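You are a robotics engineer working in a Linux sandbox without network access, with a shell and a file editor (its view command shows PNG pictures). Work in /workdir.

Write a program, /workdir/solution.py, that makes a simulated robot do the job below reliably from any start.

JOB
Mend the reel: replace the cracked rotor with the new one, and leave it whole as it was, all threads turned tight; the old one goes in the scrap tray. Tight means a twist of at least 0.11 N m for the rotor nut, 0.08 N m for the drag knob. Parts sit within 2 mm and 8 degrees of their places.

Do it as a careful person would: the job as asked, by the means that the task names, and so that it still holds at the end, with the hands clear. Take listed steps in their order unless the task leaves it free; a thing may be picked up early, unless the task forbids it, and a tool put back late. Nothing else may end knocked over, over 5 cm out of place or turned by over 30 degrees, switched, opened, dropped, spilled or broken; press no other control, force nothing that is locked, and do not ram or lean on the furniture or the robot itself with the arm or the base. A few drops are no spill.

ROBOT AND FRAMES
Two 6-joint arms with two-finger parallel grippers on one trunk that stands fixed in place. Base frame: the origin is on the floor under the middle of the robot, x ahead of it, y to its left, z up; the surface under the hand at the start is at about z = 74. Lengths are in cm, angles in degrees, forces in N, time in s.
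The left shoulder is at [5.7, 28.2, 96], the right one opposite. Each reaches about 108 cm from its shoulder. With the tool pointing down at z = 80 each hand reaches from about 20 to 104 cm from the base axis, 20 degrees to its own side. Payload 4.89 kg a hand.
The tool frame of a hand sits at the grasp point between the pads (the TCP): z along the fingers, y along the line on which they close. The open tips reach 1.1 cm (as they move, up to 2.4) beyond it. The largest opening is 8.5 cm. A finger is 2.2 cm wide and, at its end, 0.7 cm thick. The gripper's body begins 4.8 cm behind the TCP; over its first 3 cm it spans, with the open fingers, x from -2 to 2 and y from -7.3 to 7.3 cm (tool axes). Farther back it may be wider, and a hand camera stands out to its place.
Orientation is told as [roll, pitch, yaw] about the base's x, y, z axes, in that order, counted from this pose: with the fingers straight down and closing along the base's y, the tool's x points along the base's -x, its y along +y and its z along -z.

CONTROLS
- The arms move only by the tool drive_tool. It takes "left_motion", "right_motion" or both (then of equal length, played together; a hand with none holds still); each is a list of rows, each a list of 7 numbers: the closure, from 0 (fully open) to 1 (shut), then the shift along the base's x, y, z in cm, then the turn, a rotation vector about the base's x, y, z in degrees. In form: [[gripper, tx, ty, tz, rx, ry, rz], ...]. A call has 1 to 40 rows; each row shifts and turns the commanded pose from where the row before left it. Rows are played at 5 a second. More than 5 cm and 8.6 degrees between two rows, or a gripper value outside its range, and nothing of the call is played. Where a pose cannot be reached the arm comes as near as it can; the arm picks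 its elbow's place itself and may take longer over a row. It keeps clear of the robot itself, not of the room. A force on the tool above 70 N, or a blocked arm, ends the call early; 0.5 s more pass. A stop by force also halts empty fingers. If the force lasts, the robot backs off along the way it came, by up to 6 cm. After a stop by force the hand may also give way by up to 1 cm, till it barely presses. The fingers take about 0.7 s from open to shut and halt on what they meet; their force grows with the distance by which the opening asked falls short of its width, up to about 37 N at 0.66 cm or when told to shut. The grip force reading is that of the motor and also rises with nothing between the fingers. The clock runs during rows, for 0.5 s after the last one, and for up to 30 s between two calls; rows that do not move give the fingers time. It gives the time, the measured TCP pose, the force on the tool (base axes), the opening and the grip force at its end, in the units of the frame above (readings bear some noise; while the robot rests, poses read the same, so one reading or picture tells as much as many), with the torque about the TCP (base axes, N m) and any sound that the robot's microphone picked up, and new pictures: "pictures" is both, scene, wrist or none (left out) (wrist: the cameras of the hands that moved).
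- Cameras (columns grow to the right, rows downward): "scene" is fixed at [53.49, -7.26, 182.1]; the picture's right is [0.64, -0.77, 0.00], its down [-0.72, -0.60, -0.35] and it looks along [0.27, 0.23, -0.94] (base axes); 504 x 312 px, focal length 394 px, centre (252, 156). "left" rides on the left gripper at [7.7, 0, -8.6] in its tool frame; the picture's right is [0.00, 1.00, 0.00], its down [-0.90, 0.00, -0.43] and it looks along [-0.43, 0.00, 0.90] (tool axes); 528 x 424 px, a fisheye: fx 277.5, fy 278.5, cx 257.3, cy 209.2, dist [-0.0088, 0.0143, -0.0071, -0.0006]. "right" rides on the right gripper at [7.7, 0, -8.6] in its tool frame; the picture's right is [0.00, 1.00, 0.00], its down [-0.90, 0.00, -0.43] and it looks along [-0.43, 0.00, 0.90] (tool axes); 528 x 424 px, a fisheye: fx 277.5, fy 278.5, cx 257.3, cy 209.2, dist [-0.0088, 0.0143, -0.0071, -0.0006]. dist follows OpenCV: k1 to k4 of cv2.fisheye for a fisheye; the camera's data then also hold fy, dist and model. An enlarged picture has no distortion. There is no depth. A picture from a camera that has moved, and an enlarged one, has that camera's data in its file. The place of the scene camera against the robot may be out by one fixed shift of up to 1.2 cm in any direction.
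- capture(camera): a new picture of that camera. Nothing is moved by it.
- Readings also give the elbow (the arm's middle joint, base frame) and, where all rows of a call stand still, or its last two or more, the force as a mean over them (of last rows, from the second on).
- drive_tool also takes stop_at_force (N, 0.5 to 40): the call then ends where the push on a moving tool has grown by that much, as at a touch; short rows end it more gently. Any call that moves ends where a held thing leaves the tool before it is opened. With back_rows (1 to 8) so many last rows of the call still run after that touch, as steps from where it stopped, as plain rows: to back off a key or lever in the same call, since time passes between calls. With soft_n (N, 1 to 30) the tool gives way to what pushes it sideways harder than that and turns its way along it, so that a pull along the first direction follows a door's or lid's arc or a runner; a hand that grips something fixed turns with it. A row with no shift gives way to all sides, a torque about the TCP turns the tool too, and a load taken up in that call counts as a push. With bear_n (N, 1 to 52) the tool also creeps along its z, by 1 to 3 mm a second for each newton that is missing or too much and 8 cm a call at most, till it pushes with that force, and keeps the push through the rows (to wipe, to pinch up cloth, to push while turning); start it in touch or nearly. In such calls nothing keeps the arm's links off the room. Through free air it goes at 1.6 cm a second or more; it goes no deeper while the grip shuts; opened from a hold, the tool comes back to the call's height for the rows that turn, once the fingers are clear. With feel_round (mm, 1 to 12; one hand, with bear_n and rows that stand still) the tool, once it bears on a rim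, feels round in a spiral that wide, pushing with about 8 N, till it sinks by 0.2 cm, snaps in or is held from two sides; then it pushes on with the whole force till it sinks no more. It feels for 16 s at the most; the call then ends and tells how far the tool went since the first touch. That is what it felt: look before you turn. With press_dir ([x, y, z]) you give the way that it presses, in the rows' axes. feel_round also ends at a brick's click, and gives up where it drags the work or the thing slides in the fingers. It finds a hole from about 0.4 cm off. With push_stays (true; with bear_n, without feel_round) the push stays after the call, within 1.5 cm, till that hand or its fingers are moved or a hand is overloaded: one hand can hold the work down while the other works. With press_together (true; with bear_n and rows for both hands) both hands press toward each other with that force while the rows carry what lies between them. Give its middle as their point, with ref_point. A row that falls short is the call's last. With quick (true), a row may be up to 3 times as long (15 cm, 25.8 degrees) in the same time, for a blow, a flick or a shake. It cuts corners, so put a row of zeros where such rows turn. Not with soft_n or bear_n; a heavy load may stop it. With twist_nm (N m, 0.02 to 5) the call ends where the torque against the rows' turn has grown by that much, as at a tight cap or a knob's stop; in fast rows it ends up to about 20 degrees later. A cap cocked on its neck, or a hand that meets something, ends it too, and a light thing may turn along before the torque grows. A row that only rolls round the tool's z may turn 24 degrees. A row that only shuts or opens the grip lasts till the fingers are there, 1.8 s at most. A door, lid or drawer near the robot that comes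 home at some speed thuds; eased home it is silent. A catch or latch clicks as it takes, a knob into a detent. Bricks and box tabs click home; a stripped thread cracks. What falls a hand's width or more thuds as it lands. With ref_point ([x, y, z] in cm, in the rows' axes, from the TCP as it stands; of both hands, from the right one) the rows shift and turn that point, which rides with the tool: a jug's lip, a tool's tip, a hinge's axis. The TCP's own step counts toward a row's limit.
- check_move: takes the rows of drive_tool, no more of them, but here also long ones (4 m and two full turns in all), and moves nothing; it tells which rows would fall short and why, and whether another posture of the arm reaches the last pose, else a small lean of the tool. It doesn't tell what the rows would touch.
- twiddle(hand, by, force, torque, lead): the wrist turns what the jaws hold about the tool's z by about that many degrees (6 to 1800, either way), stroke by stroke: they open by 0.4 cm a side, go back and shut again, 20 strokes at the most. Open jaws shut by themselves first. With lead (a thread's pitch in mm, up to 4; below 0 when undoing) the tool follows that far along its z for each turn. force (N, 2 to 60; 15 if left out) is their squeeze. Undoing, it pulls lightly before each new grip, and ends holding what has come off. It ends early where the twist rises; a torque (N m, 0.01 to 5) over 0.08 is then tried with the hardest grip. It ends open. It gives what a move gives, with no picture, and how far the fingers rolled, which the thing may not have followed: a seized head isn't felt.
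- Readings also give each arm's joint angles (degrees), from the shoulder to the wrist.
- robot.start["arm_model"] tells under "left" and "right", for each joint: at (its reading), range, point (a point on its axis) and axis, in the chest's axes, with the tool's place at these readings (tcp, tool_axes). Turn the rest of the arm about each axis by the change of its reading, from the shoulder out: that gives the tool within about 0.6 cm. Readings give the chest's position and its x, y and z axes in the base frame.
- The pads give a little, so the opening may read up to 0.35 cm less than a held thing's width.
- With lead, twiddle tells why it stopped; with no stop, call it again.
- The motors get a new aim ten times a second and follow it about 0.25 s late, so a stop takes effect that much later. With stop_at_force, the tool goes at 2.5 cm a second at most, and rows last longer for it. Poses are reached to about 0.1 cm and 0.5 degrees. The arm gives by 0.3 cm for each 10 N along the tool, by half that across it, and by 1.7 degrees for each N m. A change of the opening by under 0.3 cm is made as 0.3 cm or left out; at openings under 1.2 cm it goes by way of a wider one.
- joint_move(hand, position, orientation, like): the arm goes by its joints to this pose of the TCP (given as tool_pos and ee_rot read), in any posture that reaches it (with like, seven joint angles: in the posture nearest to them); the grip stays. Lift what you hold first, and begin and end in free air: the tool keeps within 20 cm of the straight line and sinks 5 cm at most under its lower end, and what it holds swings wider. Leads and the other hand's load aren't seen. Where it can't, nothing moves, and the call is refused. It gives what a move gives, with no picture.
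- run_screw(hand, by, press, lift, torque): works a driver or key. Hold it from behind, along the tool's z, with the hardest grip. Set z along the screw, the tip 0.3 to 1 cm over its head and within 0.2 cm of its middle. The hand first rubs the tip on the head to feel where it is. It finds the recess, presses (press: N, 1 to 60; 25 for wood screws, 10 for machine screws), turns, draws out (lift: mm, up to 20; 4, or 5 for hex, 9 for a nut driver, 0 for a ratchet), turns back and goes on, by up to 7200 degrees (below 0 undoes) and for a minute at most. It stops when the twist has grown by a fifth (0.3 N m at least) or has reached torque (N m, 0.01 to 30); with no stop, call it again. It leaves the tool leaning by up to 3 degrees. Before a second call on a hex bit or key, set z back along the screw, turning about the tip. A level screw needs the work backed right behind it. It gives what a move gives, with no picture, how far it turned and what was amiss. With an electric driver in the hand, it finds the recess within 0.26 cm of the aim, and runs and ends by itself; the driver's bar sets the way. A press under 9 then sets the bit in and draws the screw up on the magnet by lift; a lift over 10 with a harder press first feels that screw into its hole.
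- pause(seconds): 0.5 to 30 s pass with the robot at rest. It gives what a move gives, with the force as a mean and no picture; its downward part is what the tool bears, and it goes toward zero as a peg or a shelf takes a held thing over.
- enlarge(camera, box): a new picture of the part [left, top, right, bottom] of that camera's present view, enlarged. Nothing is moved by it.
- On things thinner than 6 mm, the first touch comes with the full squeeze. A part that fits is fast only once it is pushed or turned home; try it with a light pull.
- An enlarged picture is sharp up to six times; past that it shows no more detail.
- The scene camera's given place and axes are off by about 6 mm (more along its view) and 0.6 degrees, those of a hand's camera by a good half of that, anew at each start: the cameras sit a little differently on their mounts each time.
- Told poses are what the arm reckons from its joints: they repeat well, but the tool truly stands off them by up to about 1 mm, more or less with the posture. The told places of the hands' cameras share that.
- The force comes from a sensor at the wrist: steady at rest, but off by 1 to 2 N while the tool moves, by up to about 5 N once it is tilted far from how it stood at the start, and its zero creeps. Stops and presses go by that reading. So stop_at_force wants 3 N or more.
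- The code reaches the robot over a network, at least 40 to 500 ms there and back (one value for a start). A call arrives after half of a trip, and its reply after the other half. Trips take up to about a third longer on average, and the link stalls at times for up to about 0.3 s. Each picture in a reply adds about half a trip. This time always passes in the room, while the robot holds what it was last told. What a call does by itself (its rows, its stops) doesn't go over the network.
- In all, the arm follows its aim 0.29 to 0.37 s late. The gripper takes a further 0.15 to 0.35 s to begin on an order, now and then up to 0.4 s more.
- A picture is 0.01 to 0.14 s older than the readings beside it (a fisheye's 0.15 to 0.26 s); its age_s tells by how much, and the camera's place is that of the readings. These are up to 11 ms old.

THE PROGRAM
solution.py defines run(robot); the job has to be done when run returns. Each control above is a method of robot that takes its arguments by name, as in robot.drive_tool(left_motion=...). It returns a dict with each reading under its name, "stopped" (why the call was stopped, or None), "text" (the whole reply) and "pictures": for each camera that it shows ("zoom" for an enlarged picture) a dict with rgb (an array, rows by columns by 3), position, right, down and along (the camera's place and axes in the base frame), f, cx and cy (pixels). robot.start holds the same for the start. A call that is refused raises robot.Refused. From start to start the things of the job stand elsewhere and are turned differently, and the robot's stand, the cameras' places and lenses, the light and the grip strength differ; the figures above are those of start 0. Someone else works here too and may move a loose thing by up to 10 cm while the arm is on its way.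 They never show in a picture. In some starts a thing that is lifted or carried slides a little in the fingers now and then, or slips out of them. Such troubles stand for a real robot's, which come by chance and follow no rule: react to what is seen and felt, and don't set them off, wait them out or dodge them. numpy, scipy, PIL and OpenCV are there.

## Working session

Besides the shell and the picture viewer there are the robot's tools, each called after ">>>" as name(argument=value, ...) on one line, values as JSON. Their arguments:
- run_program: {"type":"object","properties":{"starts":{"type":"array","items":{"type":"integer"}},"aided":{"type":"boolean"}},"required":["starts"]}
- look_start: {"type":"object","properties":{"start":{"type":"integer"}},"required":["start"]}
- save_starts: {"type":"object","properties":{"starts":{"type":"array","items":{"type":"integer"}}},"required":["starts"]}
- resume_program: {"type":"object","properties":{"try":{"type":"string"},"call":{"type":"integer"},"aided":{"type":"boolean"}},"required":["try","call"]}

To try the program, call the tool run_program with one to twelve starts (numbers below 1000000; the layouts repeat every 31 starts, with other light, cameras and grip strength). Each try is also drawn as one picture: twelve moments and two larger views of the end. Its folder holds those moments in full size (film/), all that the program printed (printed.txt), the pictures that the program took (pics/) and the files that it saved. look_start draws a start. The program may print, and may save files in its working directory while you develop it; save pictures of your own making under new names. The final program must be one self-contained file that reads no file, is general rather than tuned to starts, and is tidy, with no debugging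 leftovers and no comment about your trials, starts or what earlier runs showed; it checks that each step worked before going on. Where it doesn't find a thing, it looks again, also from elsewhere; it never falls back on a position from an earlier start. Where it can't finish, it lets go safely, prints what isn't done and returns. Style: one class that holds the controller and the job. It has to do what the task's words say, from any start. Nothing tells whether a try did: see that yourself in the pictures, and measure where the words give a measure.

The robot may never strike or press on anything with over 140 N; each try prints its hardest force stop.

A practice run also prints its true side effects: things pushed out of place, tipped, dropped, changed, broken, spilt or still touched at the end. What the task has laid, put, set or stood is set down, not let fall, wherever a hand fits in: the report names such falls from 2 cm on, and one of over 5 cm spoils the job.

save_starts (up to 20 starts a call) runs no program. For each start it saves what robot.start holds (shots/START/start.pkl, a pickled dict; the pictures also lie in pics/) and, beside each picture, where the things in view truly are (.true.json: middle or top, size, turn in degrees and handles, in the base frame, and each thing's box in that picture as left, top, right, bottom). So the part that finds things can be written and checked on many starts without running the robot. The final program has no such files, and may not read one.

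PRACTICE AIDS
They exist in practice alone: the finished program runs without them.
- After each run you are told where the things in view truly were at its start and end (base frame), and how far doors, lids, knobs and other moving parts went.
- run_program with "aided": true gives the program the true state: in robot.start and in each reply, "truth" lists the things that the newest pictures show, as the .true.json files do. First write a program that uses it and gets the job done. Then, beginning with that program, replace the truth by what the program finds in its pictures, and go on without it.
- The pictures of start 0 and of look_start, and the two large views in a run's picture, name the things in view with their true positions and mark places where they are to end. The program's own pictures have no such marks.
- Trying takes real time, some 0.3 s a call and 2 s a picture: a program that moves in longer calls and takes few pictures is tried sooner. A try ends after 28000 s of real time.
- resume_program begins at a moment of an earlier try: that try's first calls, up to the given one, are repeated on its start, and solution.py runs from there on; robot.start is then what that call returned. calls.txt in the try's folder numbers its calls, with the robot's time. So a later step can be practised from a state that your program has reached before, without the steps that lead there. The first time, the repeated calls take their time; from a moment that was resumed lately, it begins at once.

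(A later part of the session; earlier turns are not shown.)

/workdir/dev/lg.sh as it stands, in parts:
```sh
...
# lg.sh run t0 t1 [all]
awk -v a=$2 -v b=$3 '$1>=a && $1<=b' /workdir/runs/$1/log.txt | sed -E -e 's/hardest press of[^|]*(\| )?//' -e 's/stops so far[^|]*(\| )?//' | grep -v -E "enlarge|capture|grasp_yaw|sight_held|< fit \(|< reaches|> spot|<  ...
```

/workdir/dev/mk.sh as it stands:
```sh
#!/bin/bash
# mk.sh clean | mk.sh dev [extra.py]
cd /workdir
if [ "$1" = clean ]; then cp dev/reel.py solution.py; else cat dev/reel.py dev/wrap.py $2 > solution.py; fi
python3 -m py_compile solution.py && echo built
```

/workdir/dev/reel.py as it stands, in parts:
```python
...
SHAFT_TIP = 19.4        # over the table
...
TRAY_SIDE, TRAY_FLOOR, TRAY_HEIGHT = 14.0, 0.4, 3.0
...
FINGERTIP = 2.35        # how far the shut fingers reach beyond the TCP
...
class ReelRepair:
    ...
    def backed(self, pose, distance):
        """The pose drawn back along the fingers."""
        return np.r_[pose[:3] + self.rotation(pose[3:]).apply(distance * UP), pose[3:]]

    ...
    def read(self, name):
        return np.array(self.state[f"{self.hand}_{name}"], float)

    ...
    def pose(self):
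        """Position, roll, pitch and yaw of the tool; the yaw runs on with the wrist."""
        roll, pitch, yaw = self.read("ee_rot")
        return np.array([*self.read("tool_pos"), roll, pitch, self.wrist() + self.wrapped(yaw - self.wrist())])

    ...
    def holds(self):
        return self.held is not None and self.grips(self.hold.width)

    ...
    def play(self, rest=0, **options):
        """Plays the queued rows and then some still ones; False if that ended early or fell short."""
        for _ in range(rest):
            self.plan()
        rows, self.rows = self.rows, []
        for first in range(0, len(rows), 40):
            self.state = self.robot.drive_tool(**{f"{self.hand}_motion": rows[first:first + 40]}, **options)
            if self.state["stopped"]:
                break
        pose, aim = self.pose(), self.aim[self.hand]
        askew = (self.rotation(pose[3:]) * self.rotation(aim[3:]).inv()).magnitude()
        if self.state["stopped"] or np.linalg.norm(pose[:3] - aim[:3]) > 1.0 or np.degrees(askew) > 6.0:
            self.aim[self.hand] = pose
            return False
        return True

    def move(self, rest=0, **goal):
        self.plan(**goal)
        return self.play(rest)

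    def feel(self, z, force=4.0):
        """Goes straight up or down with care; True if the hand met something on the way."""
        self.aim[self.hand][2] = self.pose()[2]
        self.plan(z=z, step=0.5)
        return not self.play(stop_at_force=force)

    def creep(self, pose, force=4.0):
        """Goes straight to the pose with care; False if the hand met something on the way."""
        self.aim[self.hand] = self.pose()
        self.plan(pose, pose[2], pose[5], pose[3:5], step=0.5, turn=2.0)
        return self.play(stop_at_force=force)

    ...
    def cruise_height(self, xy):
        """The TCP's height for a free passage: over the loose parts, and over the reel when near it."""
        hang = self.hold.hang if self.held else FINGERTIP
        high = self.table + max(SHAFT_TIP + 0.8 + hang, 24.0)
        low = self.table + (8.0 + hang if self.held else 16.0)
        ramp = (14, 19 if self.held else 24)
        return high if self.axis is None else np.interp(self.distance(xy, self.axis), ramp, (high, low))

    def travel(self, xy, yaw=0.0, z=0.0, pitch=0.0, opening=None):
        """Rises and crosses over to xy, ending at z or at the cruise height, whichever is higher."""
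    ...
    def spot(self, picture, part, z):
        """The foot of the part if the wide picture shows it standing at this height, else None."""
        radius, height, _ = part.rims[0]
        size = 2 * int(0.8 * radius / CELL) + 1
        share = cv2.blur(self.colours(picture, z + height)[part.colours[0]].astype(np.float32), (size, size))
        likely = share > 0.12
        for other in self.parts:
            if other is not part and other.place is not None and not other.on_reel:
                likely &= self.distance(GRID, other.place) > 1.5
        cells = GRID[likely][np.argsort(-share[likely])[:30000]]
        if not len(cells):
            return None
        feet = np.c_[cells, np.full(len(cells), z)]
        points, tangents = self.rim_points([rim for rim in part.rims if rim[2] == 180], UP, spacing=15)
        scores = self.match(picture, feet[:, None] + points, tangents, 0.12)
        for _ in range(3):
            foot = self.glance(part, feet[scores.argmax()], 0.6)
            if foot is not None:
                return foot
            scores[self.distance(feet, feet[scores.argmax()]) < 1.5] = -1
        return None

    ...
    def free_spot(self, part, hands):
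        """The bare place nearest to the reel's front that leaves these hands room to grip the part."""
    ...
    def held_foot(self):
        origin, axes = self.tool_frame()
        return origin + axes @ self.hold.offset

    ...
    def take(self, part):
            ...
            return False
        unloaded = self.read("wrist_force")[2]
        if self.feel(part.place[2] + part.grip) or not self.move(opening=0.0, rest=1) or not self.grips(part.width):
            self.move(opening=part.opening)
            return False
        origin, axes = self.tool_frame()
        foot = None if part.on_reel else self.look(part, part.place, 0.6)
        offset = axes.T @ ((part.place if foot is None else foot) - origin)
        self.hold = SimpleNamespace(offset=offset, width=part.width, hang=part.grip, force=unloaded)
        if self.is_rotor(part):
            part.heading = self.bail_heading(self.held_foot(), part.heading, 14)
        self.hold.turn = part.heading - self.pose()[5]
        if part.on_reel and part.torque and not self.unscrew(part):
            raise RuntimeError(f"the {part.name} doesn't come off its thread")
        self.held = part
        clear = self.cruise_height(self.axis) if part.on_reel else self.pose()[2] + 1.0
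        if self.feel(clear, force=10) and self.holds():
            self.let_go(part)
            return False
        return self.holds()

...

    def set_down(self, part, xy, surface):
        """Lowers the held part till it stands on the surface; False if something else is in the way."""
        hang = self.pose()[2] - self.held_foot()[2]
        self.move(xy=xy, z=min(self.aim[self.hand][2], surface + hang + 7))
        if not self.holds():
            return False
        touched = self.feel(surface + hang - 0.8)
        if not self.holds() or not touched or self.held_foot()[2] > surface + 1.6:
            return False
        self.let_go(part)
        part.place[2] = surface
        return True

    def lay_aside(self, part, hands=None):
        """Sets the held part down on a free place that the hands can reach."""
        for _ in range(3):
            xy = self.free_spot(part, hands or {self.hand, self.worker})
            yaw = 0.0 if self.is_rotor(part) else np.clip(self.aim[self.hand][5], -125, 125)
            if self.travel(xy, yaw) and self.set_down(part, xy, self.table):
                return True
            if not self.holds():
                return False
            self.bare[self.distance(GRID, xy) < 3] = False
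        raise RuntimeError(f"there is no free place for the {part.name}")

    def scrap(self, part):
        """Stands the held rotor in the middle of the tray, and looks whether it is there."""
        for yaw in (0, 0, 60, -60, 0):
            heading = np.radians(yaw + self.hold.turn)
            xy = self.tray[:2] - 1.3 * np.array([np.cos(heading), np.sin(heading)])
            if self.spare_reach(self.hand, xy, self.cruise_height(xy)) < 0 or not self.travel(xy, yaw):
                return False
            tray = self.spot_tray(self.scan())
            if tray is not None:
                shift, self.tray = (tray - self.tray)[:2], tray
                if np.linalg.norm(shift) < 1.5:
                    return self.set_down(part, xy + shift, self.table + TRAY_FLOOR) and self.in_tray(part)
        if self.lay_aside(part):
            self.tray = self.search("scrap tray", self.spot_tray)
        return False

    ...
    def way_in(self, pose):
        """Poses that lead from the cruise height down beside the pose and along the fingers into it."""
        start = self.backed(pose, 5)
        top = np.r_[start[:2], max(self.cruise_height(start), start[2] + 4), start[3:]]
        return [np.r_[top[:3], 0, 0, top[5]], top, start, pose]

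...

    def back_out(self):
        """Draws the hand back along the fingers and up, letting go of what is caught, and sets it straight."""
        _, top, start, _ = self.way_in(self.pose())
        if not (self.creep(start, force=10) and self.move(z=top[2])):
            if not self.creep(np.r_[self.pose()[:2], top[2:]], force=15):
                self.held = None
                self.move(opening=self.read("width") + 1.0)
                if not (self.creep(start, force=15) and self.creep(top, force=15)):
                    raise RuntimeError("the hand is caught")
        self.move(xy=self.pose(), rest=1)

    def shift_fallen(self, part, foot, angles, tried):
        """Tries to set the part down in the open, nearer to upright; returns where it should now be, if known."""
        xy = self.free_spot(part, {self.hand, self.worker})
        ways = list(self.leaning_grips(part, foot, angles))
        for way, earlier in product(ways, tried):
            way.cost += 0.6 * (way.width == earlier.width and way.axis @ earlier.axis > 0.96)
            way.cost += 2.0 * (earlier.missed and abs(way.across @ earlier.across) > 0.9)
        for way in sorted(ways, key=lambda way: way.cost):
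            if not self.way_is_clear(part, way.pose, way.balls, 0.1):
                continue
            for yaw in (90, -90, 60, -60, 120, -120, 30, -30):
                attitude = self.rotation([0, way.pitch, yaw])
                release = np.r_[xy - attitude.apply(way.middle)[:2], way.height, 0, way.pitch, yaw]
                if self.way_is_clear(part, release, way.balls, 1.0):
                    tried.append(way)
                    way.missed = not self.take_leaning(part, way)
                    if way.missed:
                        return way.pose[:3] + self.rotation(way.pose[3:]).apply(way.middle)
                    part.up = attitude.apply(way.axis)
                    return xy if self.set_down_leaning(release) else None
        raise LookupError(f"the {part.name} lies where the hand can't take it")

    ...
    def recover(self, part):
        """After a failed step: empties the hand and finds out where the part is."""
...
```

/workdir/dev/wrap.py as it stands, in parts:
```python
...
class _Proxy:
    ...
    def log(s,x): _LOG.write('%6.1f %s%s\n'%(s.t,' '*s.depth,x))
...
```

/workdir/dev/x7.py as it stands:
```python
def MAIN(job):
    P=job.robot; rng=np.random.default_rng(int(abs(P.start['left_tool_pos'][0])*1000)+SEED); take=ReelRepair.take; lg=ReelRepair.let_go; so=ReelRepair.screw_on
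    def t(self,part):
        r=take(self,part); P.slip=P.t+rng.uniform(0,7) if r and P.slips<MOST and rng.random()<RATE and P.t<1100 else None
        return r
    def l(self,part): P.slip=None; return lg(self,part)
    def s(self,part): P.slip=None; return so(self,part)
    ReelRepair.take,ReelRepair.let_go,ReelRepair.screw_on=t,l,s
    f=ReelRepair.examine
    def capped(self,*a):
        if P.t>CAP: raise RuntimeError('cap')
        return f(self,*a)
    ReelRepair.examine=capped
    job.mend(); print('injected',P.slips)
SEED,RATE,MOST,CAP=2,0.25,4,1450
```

View /workdir/runs/024_start161/film.png

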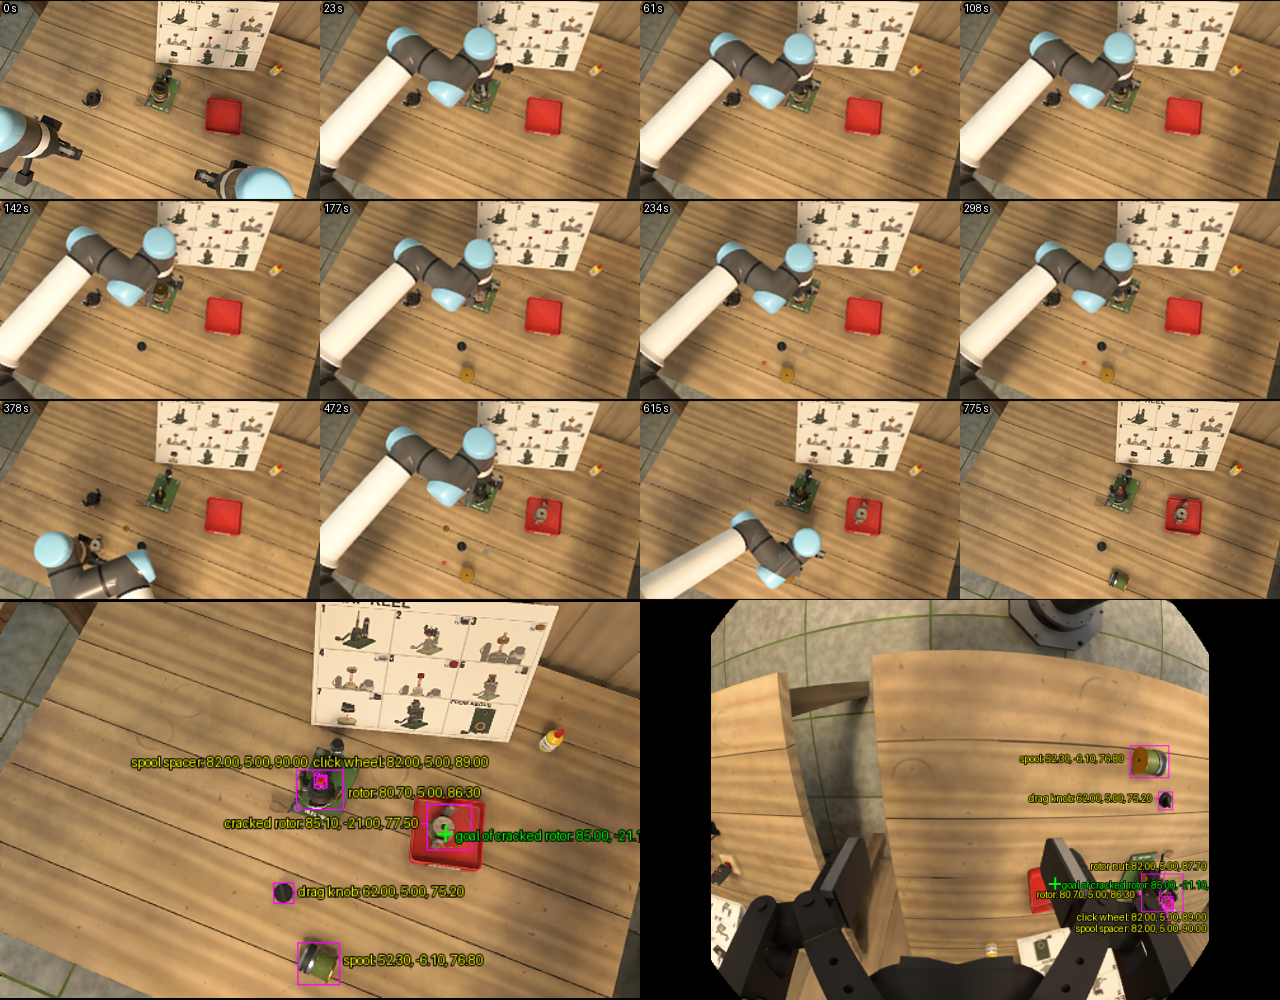

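```bash
cd /workdir && python3 - <<'E'
s=open('dev/reel.py').read()
def rep(old,new):
    global s
    assert s.count(old)==1,(s.count(old),old); s=s.replace(old,new)
rep(s[s.index("    def back_out(self):"):s.index("    def shift_fallen(")],'''    def back_out(self):
        """Draws the hand back along the fingers and up, letting go of what is caught, and sets it straight."""
        _, top, start, _ = self.way_in(self.pose())
        free = self.creep(start, force=10) and self.move(z=top[2])
        for attempt in range(6):
            if free or self.creep(np.r_[self.pose()[:2], top[2:]], force=15):
                return self.move(xy=self.pose(), rest=1)
            if attempt or not self.holds():
                self.held = None
                self.move(opening=self.read("width") + 0.8)
            self.creep(self.backed(self.pose(), 2), force=15)
        raise RuntimeError("the hand is caught")

''')
rep('''    def set_down(self, part, xy, surface):
        """Lowers the held part till it stands on the surface; False if something else is in the way."""''','''    def set_down(self, part, xy, surface, leeway):
        """Lowers the held part till it stands on the surface; False if it meets something more than leeway sooner."""''')
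rep("self.held_foot()[2] > surface + 1.6:","self.held_foot()[2] > surface + leeway:")
rep('''        for _ in range(3):
            xy = self.free_spot(part, hands or {self.hand, self.worker})''','''        for leeway in (2.3, 3.0, 4.0, 7.0):
            xy = self.free_spot(part, hands or {self.hand, self.worker})''')
rep("self.set_down(part, xy, self.table):","self.set_down(part, xy, self.table, leeway):")
rep("self.set_down(part, xy + shift, self.table + TRAY_FLOOR)","self.set_down(part, xy + shift, self.table + TRAY_FLOOR, 1.6)")
rep('''        self.hold = SimpleNamespace(offset=offset, width=part.width, hang=part.grip, force=unloaded)
''','''        hang = max(level for _, level, _ in part.belts) + FINGERTIP
        self.hold = SimpleNamespace(offset=offset, width=part.width, hang=hang, force=unloaded)
''')
rep('''        """The TCP's height for a free passage: over the loose parts, and over the reel when near it."""
        hang = self.hold.hang if self.held else FINGERTIP
        high = self.table + max(SHAFT_TIP + 0.8 + hang, 24.0)
        low = self.table + (8.0 + hang if self.held else 16.0)
''','''        """The TCP's height for a free passage: over the loose parts, and over the reel when near it.

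        A held part counts as hanging from the very tips of the fingers.
        """
        hang = self.hold.hang if self.held else FINGERTIP
        high = self.table + max(SHAFT_TIP + 0.6 + hang, 24.0)
        low = self.table + (7.0 + hang if self.held else 16.0)
''')
rep('''            raise RuntimeError(f"the {part.name} doesn't come off its thread")
''','''            return False
''')
open('dev/reel.py','w').write(s)
E
grep -n "hold.hang\|hang" dev/reel.py | cut -c1-150; for r in runs/024_*; do echo "== $r"; grep -E "held thing left|thud|> recover|< has_slid .*True|start_thread .*False" $r/log.txt | sed -E -e 's/hardest press of[^|]*(\| )?//' -e 's/stops so far[^|]*(\| )?//' -e 's/ e\[[^]]*\] r\[[^]]*\] F\[[^]]*\] Mz[-0-9.]+//' -e 's/ +/ /g' -e 's/the held thing left.*/LEFT/' | cut -c1-150; done
```

```text
256:        change = goal - start
257:        count = int(max(np.linalg.norm(change[:3]) / step, np.linalg.norm(change[3:]) / turn)) + 1
260:        return [np.r_[closure, change[:3] / count, rotation_vector].round(5).tolist()
328:        A held part counts as hanging from the very tips of the fingers.
330:        hang = self.hold.hang if self.held else FINGERTIP
331:        high = self.table + max(SHAFT_TIP + 0.6 + hang, 24.0)
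332:        low = self.table + (7.0 + hang if self.held else 16.0)
358:        """Changes hands; the idle one gets out of the way."""
954:        hang = max(level for _, level, _ in part.belts) + FINGERTIP
955:        self.hold = SimpleNamespace(offset=offset, width=part.width, hang=hang, force=unloaded)
979:        hang = self.pose()[2] - self.held_foot()[2]
980:        self.move(xy=xy, z=min(self.aim[self.hand][2], surface + hang + 7))
983:        touched = self.feel(surface + hang - 0.8)
1127:            hangs = -(offsets[usable] @ ups.T + (local @ ups.T).min(axis=0))
1128:            drops = np.maximum((balls[:, 3:] - balls[:, :3] @ ups.T).max(axis=0) - hangs, 0)
1137:                    pitch=PITCHES[pitch], height=self.table + hangs[which, pitch] + drops[which, pitch],
1138:                    hang=np.linalg.norm(points - pose[:3], axis=1).max(), missed=False)
1196:                self.hold = SimpleNamespace(offset=way.hang * UP, width=self.read("width"), hang=way.hang, turn=0.0)
== runs/024_start159
 171.8 #70 l n12 p[65.8, 1.35, 92.2] w0.0 g28.8 heard: thud | stopped in row 7 (left hand): LEFT
 171.8 > recover (spool spacer) 
 218.1 #92 l n2 p[63.28, 4.22, 86.24] w0.0 g27.1 stopped in row 2 (left hand): LEFT
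== runs/024_start161
 310.4 #109 l n10 p[64.01, 14.45, 84.72] w0.0 g26.1 heard: thud | stopped in row 10 (left hand): LEFT
 310.4 > recover (rotor nut) 
 697.0 #320 l n12 p[53.5, -1.05, 88.44] w0.0 g22.6 stopped in row 1 (left hand): LEFT
 697.0 > recover (spool) 
 762.2 #343 l n10 {'stop_at_force': 10} p[52.12, -10.06, 81.86] w0.0 g22.1 stopped in row 10 (left hand): LEFT
 763.8 #344 l n11 {'stop_at_force': 15} p[52.09, -9.88, 83.16] w0.0 g25.7 stopped in row 5 (left hand): LEFT
== runs/024_start164
== runs/024_start166
== runs/024_start168
 605.3 > recover (spool spacer) 
== runs/024_start170
 308.0 #122 l n22 {'stop_at_force': 10} p[81.94, 4.88, 99.84] w3.08 g0.1 heard: thud | stopped in row 22 (left hand): LEFT
 308.0 > recover (cracked rotor) 
== runs/024_start172
== runs/024_start174
== runs/024_start186
 150.4 #61 l n2 p[52.69, 8.76, 87.93] w0.0 g12.4 stopped in row 2 (left hand): LEFT
 150.4 > recover (spool) 
 461.2 < has_slid -> True 
 461.2 > recover (rotor nut) 
 657.9 < has_slid -> True 
 657.9 > recover (spool) 
== runs/024_start189
== runs/024_start194
 574.4 > recover (click wheel) 
== runs/024_start204
 769.9 < has_slid -> True 
 769.9 > recover (drag knob) 
```

```bash
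cd /workdir && python3 - <<'E'
s=open('dev/reel.py').read()
def rep(old,new):
    global s
    assert s.count(old)==1,(s.count(old),old); s=s.replace(old,new)
rep("touched = self.feel(surface + hang - 0.8)","touched = self.feel(surface + hang - leeway)")
rep('"""Lowers the held part till it stands on the surface; False if it meets something more than leeway sooner."""','"""Lowers the held part till it stands on the surface; False unless that is felt within the leeway."""')
open('dev/reel.py','w').write(s)
E
awk 'length>120' dev/reel.py; cp dev/reel.py dev/bak/reel_025.py && dev/mk.sh dev
```

```text
built
```

>>> run_program(starts=[161,186,228,229,230,231,232,233,234,235,236,248], aided=true)

```text
start 161: the program ran to its end; ended at 823 s after 373 calls; force stops 0; side effects: none; picture: runs/025_start161/film.png
truly, at the start (base frame, cm): rotor middle [72.0, 29.7, 77.1], turned -29.0 degrees; spool middle [82.0, 5.0, 89.2], turned -90.0 degrees; drag knob middle [82.0, 5.0, 93.7], turned -90.0 degrees; cracked rotor middle [80.7, 5.0, 86.3], turned -90.0 degrees; scrap top [85.0, -21.1, 74.4], turned -77.0 degrees
truly, at the end (base frame, cm): rotor middle [80.7, 5.0, 86.3], turned -93.0 degrees; spool middle [82.0, 5.0, 89.2], turned -95.0 degrees; drag knob middle [82.0, 5.0, 93.7], turned -176.0 degrees; cracked rotor middle [85.1, -21.0, 77.5], turned 0.0 degrees; scrap top [85.0, -21.1, 74.4], turned -77.0 degrees
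The reel is mended.
sim time 823.3 calls 373

start 186: the program ran to its end; ended at 880 s after 439 calls; force stops 0; side effects: none; picture: runs/025_start186/film.png
truly, at the start (base frame, cm): rotor middle [88.2, 21.9, 77.1], turned 13.0 degrees; spool middle [82.0, 15.0, 89.2], turned -90.0 degrees; drag knob middle [82.0, 15.0, 93.7], turned -90.0 degrees; cracked rotor middle [80.7, 15.0, 86.3], turned -90.0 degrees; scrap top [89.0, -13.4, 74.4], turned -119.0 degrees
truly, at the end (base frame, cm): rotor middle [80.7, 15.0, 86.3], turned -90.0 degrees; spool middle [82.0, 15.0, 89.2], turned 79.0 degrees; drag knob middle [82.0, 15.0, 93.7], turned 179.0 degrees; cracked rotor middle [89.0, -13.5, 77.5], turned 2.0 degrees; scrap top [89.0, -13.4, 74.4], turned -119.0 degrees
The reel is mended.
sim time 880.2 calls 439

start 228: the program ran to its end; ended at 799 s after 371 calls; force stops 0; side effects: none; picture: runs/025_start228/film.png
truly, at the start (base frame, cm): rotor middle [77.0, 41.9, 77.1], turned 150.0 degrees; spool middle [82.0, 5.0, 89.2], turned -90.0 degrees; drag knob middle [82.0, 5.0, 93.7], turned -90.0 degrees; cracked rotor middle [80.7, 5.0, 86.3], turned -90.0 degrees; scrap top [83.5, -27.9, 74.4], turned -123.0 degrees
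truly, at the end (base frame, cm): rotor middle [80.7, 5.0, 86.3], turned -89.0 degrees; spool middle [82.0, 5.0, 89.2], turned -90.0 degrees; drag knob middle [82.0, 5.0, 93.7], turned -171.0 degrees; cracked rotor middle [83.4, -28.1, 77.5], turned 2.0 degrees; scrap top [83.5, -27.9, 74.4], turned -123.0 degrees
The reel is mended.
sim time 799.2 calls 371

start 229: the program ran to its end; ended at 880 s after 391 calls; force stops 0; side effects: none; picture: runs/025_start229/film.png
truly, at the start (base frame, cm): rotor middle [71.3, 0.8, 77.1], turned 110.0 degrees; spool middle [82.0, 5.0, 89.2], turned -90.0 degrees; drag knob middle [82.0, 5.0, 93.7], turned -90.0 degrees; cracked rotor middle [80.7, 5.0, 86.3], turned -90.0 degrees; scrap top [73.0, -21.4, 74.4], turned -125.0 degrees; scrap tray middle [73.0, -21.4, 75.5], turned -125.0 degrees
truly, at the end (base frame, cm): rotor middle [80.8, 5.0, 86.3], turned -90.0 degrees; spool middle [82.0, 4.9, 89.2], turned -90.0 degrees; drag knob middle [82.0, 5.0, 93.7], turned -51.0 degrees; cracked rotor middle [73.2, -21.5, 77.5], turned 0.0 degrees; scrap top [73.0, -21.4, 74.4], turned -125.0 degrees
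The reel is mended.
sim time 880.1 calls 391

start 230: the program ran to its end; ended at 812 s after 402 calls; force stops 0; side effects: none; picture: runs/025_start230/film.png
truly, at the start (base frame, cm): rotor middle [79.6, 26.1, 77.1], turned -8.0 degrees; spool middle [82.0, 15.0, 89.2], turned -90.0 degrees; drag knob middle [82.0, 15.0, 93.7], turned -90.0 degrees; cracked rotor middle [80.7, 15.0, 86.3], turned -90.0 degrees; scrap top [85.4, -18.1, 74.4], turned -87.0 degrees
truly, at the end (base frame, cm): rotor middle [80.8, 15.0, 86.3], turned -90.0 degrees; spool middle [82.0, 15.0, 89.2], turned -85.0 degrees; drag knob middle [82.0, 15.0, 93.7], turned -178.0 degrees; cracked rotor middle [85.5, -18.3, 77.5], turned -180.0 degrees; scrap top [85.4, -18.1, 74.4], turned -87.0 degrees
The reel is mended.
sim time 811.8 calls 402

start 231: the program ran to its end; ended at 913 s after 391 calls; force stops 0; side effects: none; picture: runs/025_start231/film.png
truly, at the start (base frame, cm): rotor middle [80.8, 17.2, 77.1], turned -148.0 degrees; spool middle [82.0, -5.0, 89.2], turned -90.0 degrees; drag knob middle [82.0, -5.0, 93.7], turned -90.0 degrees; cracked rotor middle [80.7, -5.0, 86.3], turned -90.0 degrees; scrap top [75.1, -35.7, 74.4], turned -76.0 degrees
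truly, at the end (base frame, cm): rotor middle [80.7, -5.0, 86.3], turned -93.0 degrees; click wheel middle [82.0, -5.0, 89.0], turned -90.0 degrees; spool middle [82.0, -5.0, 89.2], turned -90.0 degrees; drag knob middle [82.0, -5.0, 93.7], turned -180.0 degrees; cracked rotor middle [75.0, -35.6, 77.5], turned -178.0 degrees; scrap top [75.1, -35.7, 74.4], turned -76.0 degrees
The reel is mended.
sim time 912.7 calls 391

start 232: the program ran to its end; ended at 1061 s after 534 calls; force stops 0; side effects: none; picture: runs/025_start232/film.png
truly, at the start (base frame, cm): rotor middle [81.1, 32.7, 77.1], turned -46.0 degrees; spool middle [82.0, 5.0, 89.2], turned -90.0 degrees; drag knob middle [82.0, 5.0, 93.7], turned -90.0 degrees; cracked rotor middle [80.7, 5.0, 86.3], turned -90.0 degrees; scrap top [72.2, -15.9, 74.4], turned -123.0 degrees; scrap tray middle [72.2, -15.9, 75.5], turned -123.0 degrees
truly, at the end (base frame, cm): rotor middle [80.7, 5.0, 86.3], turned -91.0 degrees; spool middle [82.0, 5.0, 89.2], turned -90.0 degrees; drag knob middle [82.0, 5.0, 93.7], turned -176.0 degrees; cracked rotor middle [72.3, -15.7, 77.5], turned -177.0 degrees; scrap top [72.2, -15.9, 74.4], turned -123.0 degrees
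The reel is mended.
sim time 1061.5 calls 534

start 233: the program ran to its end; ended at 756 s after 366 calls; force stops 0; side effects: none; picture: runs/025_start233/film.png
truly, at the start (base frame, cm): rotor middle [76.6, 23.2, 77.1], turned -87.0 degrees; spool middle [82.0, 5.0, 89.2], turned -90.0 degrees; drag knob middle [82.0, 5.0, 93.7], turned -90.0 degrees; cracked rotor middle [80.7, 5.0, 86.3], turned -90.0 degrees; scrap top [85.4, -24.1, 74.4], turned -71.0 degrees
truly, at the end (base frame, cm): rotor middle [80.7, 5.1, 86.3], turned -91.0 degrees; spool middle [82.0, 5.0, 89.2], turned -90.0 degrees; drag knob middle [82.0, 5.0, 93.7], turned -176.0 degrees; cracked rotor middle [85.6, -24.0, 77.5], turned -178.0 degrees; scrap top [85.4, -24.1, 74.4], turned -71.0 degrees
The reel is mended.
sim time 756.1 calls 366

start 234: the program ran to its end; ended at 879 s after 366 calls; force stops 0; side effects: none; picture: runs/025_start234/film.png
truly, at the start (base frame, cm): rotor middle [77.0, 31.6, 77.1], turned -142.0 degrees; spool middle [82.0, 5.0, 89.2], turned -90.0 degrees; drag knob middle [82.0, 5.0, 93.7], turned -90.0 degrees; cracked rotor middle [80.7, 5.0, 86.3], turned -90.0 degrees; scrap top [73.3, -25.1, 74.4], turned -76.0 degrees
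truly, at the end (base frame, cm): rotor middle [80.7, 5.0, 86.3], turned -91.0 degrees; spool middle [82.0, 5.0, 89.2], turned -90.0 degrees; drag knob middle [82.0, 5.0, 93.7], turned -176.0 degrees; cracked rotor middle [73.6, -25.3, 77.5], turned 0.0 degrees; scrap top [73.3, -25.1, 74.4], turned -76.0 degrees
The reel is mended.
sim time 879.0 calls 366

start 235: the program ran to its end; ended at 938 s after 431 calls; force stops 0; side effects: none; picture: runs/025_start235/film.png
truly, at the start (base frame, cm): rotor middle [85.9, 21.8, 77.1], turned -82.0 degrees; spool middle [82.0, 10.0, 89.2], turned -90.0 degrees; drag knob middle [82.0, 10.0, 93.7], turned -90.0 degrees; cracked rotor middle [80.7, 10.0, 86.3], turned -90.0 degrees; scrap top [75.0, -14.7, 74.4], turned -87.0 degrees
truly, at the end (base frame, cm): rotor middle [80.8, 10.0, 86.3], turned -90.0 degrees; spool middle [82.0, 10.0, 89.2], turned -90.0 degrees; drag knob middle [82.0, 10.0, 93.7], turned -172.0 degrees; cracked rotor middle [75.0, -14.7, 77.5], turned -1.0 degrees; scrap top [75.0, -14.7, 74.4], turned -87.0 degrees
The reel is mended.
sim time 938.2 calls 431

start 236: the program ran to its end; ended at 869 s after 360 calls; force stops 0; side effects: none; picture: runs/025_start236/film.png
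truly, at the start (base frame, cm): rotor middle [84.0, 19.2, 77.1], turned -98.0 degrees; spool middle [82.0, 5.0, 89.2], turned -90.0 degrees; drag knob middle [82.0, 5.0, 93.7], turned -90.0 degrees; cracked rotor middle [80.7, 5.0, 86.3], turned -90.0 degrees; scrap top [71.8, -18.3, 74.4], turned -117.0 degrees; scrap tray middle [71.8, -18.3, 75.5], turned -117.0 degrees
truly, at the end (base frame, cm): rotor middle [80.8, 4.9, 86.3], turned -89.0 degrees; spool middle [82.0, 4.9, 89.2], turned -90.0 degrees; drag knob middle [82.0, 5.0, 93.7], turned -176.0 degrees; cracked rotor middle [71.8, -18.5, 77.5], turned 2.0 degrees; scrap top [71.8, -18.3, 74.4], turned -117.0 degrees
The reel is mended.
sim time 869.2 calls 360

start 248: the program ran to its end; ended at 1055 s after 496 calls; force stops 0; side effects: none; picture: runs/025_start248/film.png
truly, at the start (base frame, cm): rotor middle [88.2, 21.9, 77.1], turned 13.0 degrees; spool middle [82.0, 15.0, 89.2], turned -90.0 degrees; drag knob middle [82.0, 15.0, 93.7], turned -90.0 degrees; cracked rotor middle [80.7, 15.0, 86.3], turned -90.0 degrees; scrap top [89.0, -13.4, 74.4], turned -119.0 degrees
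truly, at the end (base frame, cm): rotor middle [80.7, 15.0, 86.3], turned -90.0 degrees; spool middle [82.0, 14.9, 89.2], turned -100.0 degrees; drag knob middle [82.0, 15.0, 93.7], turned -86.0 degrees; cracked rotor middle [88.9, -13.4, 77.5], turned 1.0 degrees; scrap top [89.0, -13.4, 74.4], turned -119.0 degrees
The reel is mended.
sim time 1055.2 calls 496
```

```bash
cd /workdir; cat > dev/ev.sh <<'E'
#!/bin/bash
for r in /workdir/runs/$1_*; do echo "== ${r##*/}"; grep -E "held thing left|thud|> recover|< recover|< has_slid .*True|start_thread .*False|< examine +-> None|< set_down +-> False|< slide_on +-> False|< seated +-> False|< take_leaning|< unscrew +-> False|< screw_on +-> False|< in_tray +-> False" $r/log.txt | sed -E -e 's/hardest press of[^|]*(\| )?//' -e 's/stops so far[^|]*(\| )?//' -e 's/ e\[[^]]*\] r\[[^]]*\] F\[[^]]*\] Mz[-0-9.]+//' -e 's/ +/ /g' -e 's/stopped in row.*the held thing left.*/LEFT/' -e 's/\{cost.*//' -e "s/\{'stop_at_force': ([0-9.]+)\}/sf\1/" -e 's/< recover.*/./' | cut -c1-110 | tr '\n' ';' | fold -w 230; echo; done
E
chmod +x dev/ev.sh; dev/ev.sh 025; grep -h -o "hardest press of[^|]*" runs/025_*/log.txt | sed -E 's/[^0-9.]*([0-9.]+).*/\1/' | sort -n | tail -5
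```

```text
== 025_start161

== 025_start186
 610.1 #303 l n11 p[70.62, 19.24, 102.53] w3.75 g1.7 heard: thud | LEFT; 610.1 > recover (spool) ; 674.5 < take_leaning -> True ; 701.4 .; 728.4 < has_slid -> True ; 728.4 > recover (spool) ; 739.7 .;
== 025_start228

== 025_start229
 737.9 < has_slid -> True ; 737.9 > recover (drag knob) ; 750.4 .;
== 025_start230
 449.6 < has_slid -> True ; 449.6 > recover (rotor nut) ; 452.3 #209 l n10 p[67.28, 21.52, 91.85] w0.0 g25.3 heard: thud | LEFT; 467.7 .;
== 025_start231
 419.3 > recover (new rotor) ; 438.5 .;
== 025_start232
 634.4 < has_slid -> True ; 634.4 > recover (new rotor) ; 646.1 .; 700.2 < has_slid -> True ; 700.2 > recover (rotor nut) ; 711.4 .; 841.0 > recover (click wheel) ; 855.0 .;
== 025_start233

== 025_start234

== 025_start235
 182.1 #70 l n12 p[60.9, 11.3, 88.22] w0.0 g34.3 heard: thud | LEFT; 182.1 > recover (spool spacer) ; 233.5 < take_leaning -> True ; 262.8 .; 456.7 > recover (cracked rotor) ; 478.4 .;
== 025_start236

== 025_start248
 395.1 #154 r n13 p[72.35, -9.6, 87.22] w0.81 g1.7 LEFT; 395.1 > recover (cracked rotor) ; 450.8 < take_leaning -> True ; 484.1 .; 867.2 > recover (drag knob) ; 883.7 .; 909.0 #431 l n17 p[64.42, 11.74, 88.94] w0.0 g33.8 LEFT; 909
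.0 > recover (drag knob) ; 927.3 .;
```

```bash
cd /workdir && sed -i 's/^SEED,RATE,MOST,CAP=.*/SEED,RATE,MOST,CAP=3,0.25,4,1700/' dev/x7.py && dev/mk.sh dev dev/x7.py
```

```text
built
```

>>> run_program(starts=[249,250,251,252,253,255,256,257,259,261,262,265], aided=true)

```text
start 249: the program ran to its end; ended at 546 s after 303 calls; force stops 0; side effects: none; picture: runs/026_start249/film.png
truly, at the start (base frame, cm): rotor middle [79.2, 48.2, 77.1], turned 159.0 degrees; spool middle [82.0, 15.0, 89.2], turned -90.0 degrees; drag knob middle [82.0, 15.0, 93.7], turned -90.0 degrees; cracked rotor middle [80.7, 15.0, 86.3], turned -90.0 degrees; scrap top [81.2, -18.8, 74.4], turned -123.0 degrees
truly, at the end (base frame, cm): rotor middle [80.6, 15.0, 86.3], turned -91.0 degrees; click wheel middle [53.8, 20.0, 74.4], turned -90.0 degrees; spool spacer middle [64.8, 6.2, 74.5], turned -90.0 degrees; spool middle [53.8, 7.5, 77.1], turned -90.0 degrees; rotor nut middle [65.2, 23.7, 74.5], turned 50.0 degrees; drag knob middle [62.0, 15.0, 75.2], turned 28.0 degrees; cracked rotor middle [81.2, -18.9, 77.5], turned 0.0 degrees; scrap top [81.2, -18.8, 74.4], turned -123.0 degrees
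Stopped: the rotor nut could not be moved to its place. Not done: fit the rotor nut; see that the new rotor sits as the old one did; fit the click wheel; fit the spool spacer; fit the spool; fit the drag knob.
injected 1
sim time 546.2 calls 303

start 250: the program ran to its end; ended at 1243 s after 631 calls; force stops 0; side effects: none; picture: runs/026_start250/film.png
truly, at the start (base frame, cm): rotor middle [88.0, 20.9, 77.1], turned -132.0 degrees; spool middle [82.0, 5.0, 89.2], turned -90.0 degrees; drag knob middle [82.0, 5.0, 93.7], turned -90.0 degrees; cracked rotor middle [80.7, 5.0, 86.3], turned -90.0 degrees; scrap top [75.2, -15.4, 74.4], turned -104.0 degrees
truly, at the end (base frame, cm): rotor middle [80.7, 5.0, 86.3], turned -91.0 degrees; spool middle [82.0, 5.0, 89.2], turned 65.0 degrees; drag knob middle [82.0, 5.0, 93.7], turned 68.0 degrees; cracked rotor middle [75.1, -15.4, 77.5], turned 1.0 degrees; scrap top [75.2, -15.4, 74.4], turned -104.0 degrees
The reel is mended.
injected 4
sim time 1242.6 calls 631

start 251: the program ran to its end; ended at 987 s after 413 calls; force stops 0; side effects: none; picture: runs/026_start251/film.png
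truly, at the start (base frame, cm): rotor middle [85.1, 26.4, 77.1], turned 82.0 degrees; spool middle [82.0, -5.0, 89.2], turned -90.0 degrees; drag knob middle [82.0, -5.0, 93.7], turned -90.0 degrees; cracked rotor middle [80.7, -5.0, 86.3], turned -90.0 degrees; scrap top [83.1, -25.9, 74.4], turned -114.0 degrees
truly, at the end (base frame, cm): rotor middle [64.6, 2.6, 81.1], turned 178.0 degrees; click wheel middle [55.1, -12.3, 74.4], turned -98.0 degrees; spool spacer middle [63.5, -10.3, 74.5], turned -90.0 degrees; spool middle [65.3, 5.7, 77.1], turned 114.0 degrees; rotor nut middle [55.0, 6.3, 74.5], turned 1.0 degrees; drag knob middle [57.8, -3.0, 75.2], turned -1.0 degrees; cracked rotor middle [83.3, -26.0, 77.5], turned 10.0 degrees; scrap top [83.1, -25.9, 74.4], turned -114.0 degrees
Stopped: the new rotor can't be found. Not done: fit the new rotor; fit the rotor nut; see that the new rotor sits as the old one did; fit the click wheel; fit the spool spacer; fit the spool; fit the drag knob.
injected 2
sim time 986.6 calls 413

start 252: the program ran to its end; ended at 995 s after 475 calls; force stops 0; side effects: none; picture: runs/026_start252/film.png
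truly, at the start (base frame, cm): rotor middle [87.4, 13.2, 77.1], turned 63.0 degrees; spool middle [82.0, 5.0, 89.2], turned -90.0 degrees; drag knob middle [82.0, 5.0, 93.7], turned -90.0 degrees; cracked rotor middle [80.7, 5.0, 86.3], turned -90.0 degrees; scrap top [80.4, -24.3, 74.4], turned -92.0 degrees
truly, at the end (base frame, cm): rotor middle [80.8, 5.0, 86.3], turned -91.0 degrees; spool middle [82.0, 5.0, 89.2], turned 125.0 degrees; drag knob middle [82.0, 5.0, 93.7], turned -173.0 degrees; cracked rotor middle [80.6, -24.5, 77.5], turned -1.0 degrees; scrap top [80.4, -24.3, 74.4], turned -92.0 degrees
The reel is mended.
injected 4
sim time 995.1 calls 475

start 253: the program ran to its end; ended at 1304 s after 559 calls; force stops 0; side effects: none; picture: runs/026_start253/film.png
truly, at the start (base frame, cm): rotor middle [86.2, 30.4, 77.1], turned -24.0 degrees; spool middle [82.0, -5.0, 89.2], turned -90.0 degrees; drag knob middle [82.0, -5.0, 93.7], turned -90.0 degrees; cracked rotor middle [80.7, -5.0, 86.3], turned -90.0 degrees; scrap top [64.0, -24.7, 74.4], turned -114.0 degrees; scrap tray middle [64.0, -24.7, 75.5], turned -114.0 degrees
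truly, at the end (base frame, cm): rotor middle [80.7, -5.0, 86.3], turned -91.0 degrees; spool spacer middle [82.0, -5.0, 89.9], turned -75.0 degrees; spool middle [82.0, -5.0, 89.2], turned 166.0 degrees; rotor nut middle [82.0, -5.0, 87.7], turned 169.0 degrees; drag knob middle [82.0, -5.0, 93.7], turned -177.0 degrees; cracked rotor middle [64.0, -25.0, 77.5], turned 0.0 degrees; scrap top [64.0, -24.7, 74.4], turned -114.0 degrees; scrap tray middle [64.0, -24.7, 75.5], turned -114.0 degrees
The reel is mended.
injected 3
sim time 1303.5 calls 559

start 255: the program ran to its end; ended at 996 s after 458 calls; force stops 0; side effects: none; picture: runs/026_start255/film.png
truly, at the start (base frame, cm): rotor middle [77.4, 12.8, 77.1], turned -19.0 degrees; spool middle [82.0, -5.0, 89.2], turned -90.0 degrees; drag knob middle [82.0, -5.0, 93.7], turned -90.0 degrees; cracked rotor middle [80.7, -5.0, 86.3], turned -90.0 degrees; scrap top [66.4, -26.7, 74.4], turned -56.0 degrees
truly, at the end (base frame, cm): rotor middle [80.7, -4.9, 86.3], turned -91.0 degrees; click wheel middle [82.0, -5.0, 89.0], turned -120.0 degrees; spool spacer middle [82.0, -5.0, 89.9], turned -93.0 degrees; spool middle [82.0, -5.0, 89.2], turned -90.0 degrees; rotor nut middle [82.0, -5.0, 87.7], turned 168.0 degrees; drag knob middle [82.0, -5.0, 93.7], turned -171.0 degrees; cracked rotor middle [66.2, -26.7, 77.5], turned 0.0 degrees; scrap top [66.4, -26.7, 74.4], turned -56.0 degrees; scrap tray middle [66.4, -26.7, 75.5], turned -56.0 degrees
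The reel is mended.
injected 4
sim time 996.3 calls 458

start 256: the program ran to its end; ended at 795 s after 403 calls; force stops 0; side effects: none; picture: runs/026_start256/film.png
truly, at the start (base frame, cm): rotor middle [70.5, 26.2, 77.1], turned -163.0 degrees; spool middle [87.0, 15.0, 89.2], turned -90.0 degrees; drag knob middle [87.0, 15.0, 93.7], turned -90.0 degrees; cracked rotor middle [85.7, 15.0, 86.3], turned -90.0 degrees; scrap top [80.3, -4.6, 74.4], turned -53.0 degrees
truly, at the end (base frame, cm): rotor middle [85.7, 15.0, 86.3], turned -91.0 degrees; spool middle [87.0, 15.0, 89.2], turned -90.0 degrees; drag knob middle [87.0, 15.0, 93.7], turned 175.0 degrees; cracked rotor middle [80.4, -4.6, 77.5], turned -178.0 degrees; scrap top [80.3, -4.6, 74.4], turned -53.0 degrees
The reel is mended.
injected 1
sim time 795.0 calls 403

start 257: the program ran to its end; ended at 735 s after 352 calls; force stops 0; side effects: none; picture: runs/026_start257/film.png
truly, at the start (base frame, cm): rotor middle [69.5, 34.8, 77.1], turned -35.0 degrees; spool middle [82.0, 10.0, 89.2], turned -90.0 degrees; drag knob middle [82.0, 10.0, 93.7], turned -90.0 degrees; cracked rotor middle [80.7, 10.0, 86.3], turned -90.0 degrees; scrap top [75.1, -17.9, 74.4], turned -103.0 degrees; scrap tray middle [75.1, -17.9, 75.5], turned -103.0 degrees
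truly, at the end (base frame, cm): rotor middle [80.8, 10.1, 86.3], turned -91.0 degrees; click wheel middle [52.9, 13.1, 74.4], turned -90.0 degrees; spool spacer middle [54.5, 4.7, 74.5], turned -90.0 degrees; spool middle [63.8, -0.9, 77.1], turned -90.0 degrees; rotor nut middle [65.5, 19.4, 74.5], turned 162.0 degrees; drag knob middle [62.0, 10.1, 75.2], turned 35.0 degrees; cracked rotor middle [75.0, -18.0, 77.5], turned -178.0 degrees; scrap top [75.1, -17.9, 74.4], turned -103.0 degrees
Stopped: the rotor nut could not be moved to its place. Not done: fit the rotor nut; see that the new rotor sits as the old one did; fit the click wheel; fit the spool spacer; fit the spool; fit the drag knob.
injected 4
sim time 734.6 calls 352

start 259: the program ran to its end; ended at 1104 s after 515 calls; force stops 0; side effects: none; picture: runs/026_start259/film.png
truly, at the start (base frame, cm): rotor middle [77.0, 41.9, 77.1], turned 150.0 degrees; spool middle [82.0, 5.0, 89.2], turned -90.0 degrees; drag knob middle [82.0, 5.0, 93.7], turned -90.0 degrees; cracked rotor middle [80.7, 5.0, 86.3], turned -90.0 degrees; scrap top [83.5, -27.9, 74.4], turned -123.0 degrees
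truly, at the end (base frame, cm): rotor middle [80.7, 5.0, 86.3], turned -90.0 degrees; spool middle [82.0, 5.0, 89.2], turned -93.0 degrees; drag knob middle [82.0, 5.0, 93.7], turned -178.0 degrees; cracked rotor middle [83.6, -28.0, 77.5], turned 0.0 degrees; scrap top [83.5, -27.9, 74.4], turned -123.0 degrees
The reel is mended.
injected 4
sim time 1104.1 calls 515

start 261: the program ran to its end; ended at 1438 s after 717 calls; force stops 0; side effects: none; picture: runs/026_start261/film.png
truly, at the start (base frame, cm): rotor middle [79.5, 26.1, 77.1], turned -8.0 degrees; spool middle [82.0, 15.0, 89.2], turned -90.0 degrees; drag knob middle [82.0, 15.0, 93.7], turned -90.0 degrees; cracked rotor middle [80.7, 15.0, 86.3], turned -90.0 degrees; scrap top [85.4, -18.1, 74.4], turned -87.0 degrees
truly, at the end (base frame, cm): rotor middle [80.7, 15.0, 86.3], turned -90.0 degrees; spool middle [82.0, 15.0, 89.2], turned 3.0 degrees; drag knob middle [82.0, 15.0, 93.7], turned 173.0 degrees; cracked rotor middle [85.7, -18.8, 77.5], turned 5.0 degrees; scrap top [85.5, -18.0, 74.4], turned -87.0 degrees
Not done: put the cracked rotor in the tray; the cracked rotor can't be found.
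The reel is mended.
injected 4
sim time 1437.7 calls 717

start 262: the program ran to its end; ended at 982 s after 471 calls; force stops 0; side effects: none; picture: runs/026_start262/film.png
truly, at the start (base frame, cm): rotor middle [80.8, 17.2, 77.1], turned -148.0 degrees; spool middle [82.0, -5.0, 89.2], turned -90.0 degrees; drag knob middle [82.0, -5.0, 93.7], turned -90.0 degrees; cracked rotor middle [80.7, -5.0, 86.3], turned -90.0 degrees; scrap top [75.1, -35.7, 74.4], turned -76.0 degrees; scrap tray middle [75.1, -35.7, 75.5], turned -76.0 degrees
truly, at the end (base frame, cm): rotor middle [80.7, -5.1, 86.3], turned -88.0 degrees; click wheel middle [82.0, -5.0, 89.0], turned -90.0 degrees; spool spacer middle [82.0, -5.1, 89.9], turned -26.0 degrees; spool middle [82.0, -5.1, 89.2], turned -34.0 degrees; rotor nut middle [82.0, -5.0, 87.7], turned 169.0 degrees; drag knob middle [82.0, -5.0, 93.7], turned 177.0 degrees; cracked rotor middle [75.2, -35.6, 77.5], turned -179.0 degrees; scrap top [75.1, -35.7, 74.4], turned -76.0 degrees
The reel is mended.
injected 4
sim time 982.2 calls 471

start 265: the program ran to its end; ended at 1054 s after 493 calls; force stops 0; side effects: none; picture: runs/026_start265/film.png
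truly, at the start (base frame, cm): rotor middle [77.0, 31.6, 77.1], turned -142.0 degrees; spool middle [82.0, 5.0, 89.2], turned -90.0 degrees; drag knob middle [82.0, 5.0, 93.7], turned -90.0 degrees; cracked rotor middle [80.7, 5.0, 86.3], turned -90.0 degrees; scrap top [73.3, -25.1, 74.4], turned -76.0 degrees
truly, at the end (base frame, cm): rotor middle [80.8, 5.0, 86.3], turned -91.0 degrees; spool middle [82.0, 4.9, 89.2], turned 11.0 degrees; drag knob middle [82.0, 5.0, 93.7], turned -178.0 degrees; cracked rotor middle [73.3, -25.0, 77.5], turned -177.0 degrees; scrap top [73.3, -25.1, 74.4], turned -76.0 degrees
The reel is mended.
injected 3
sim time 1053.3 calls 493
```

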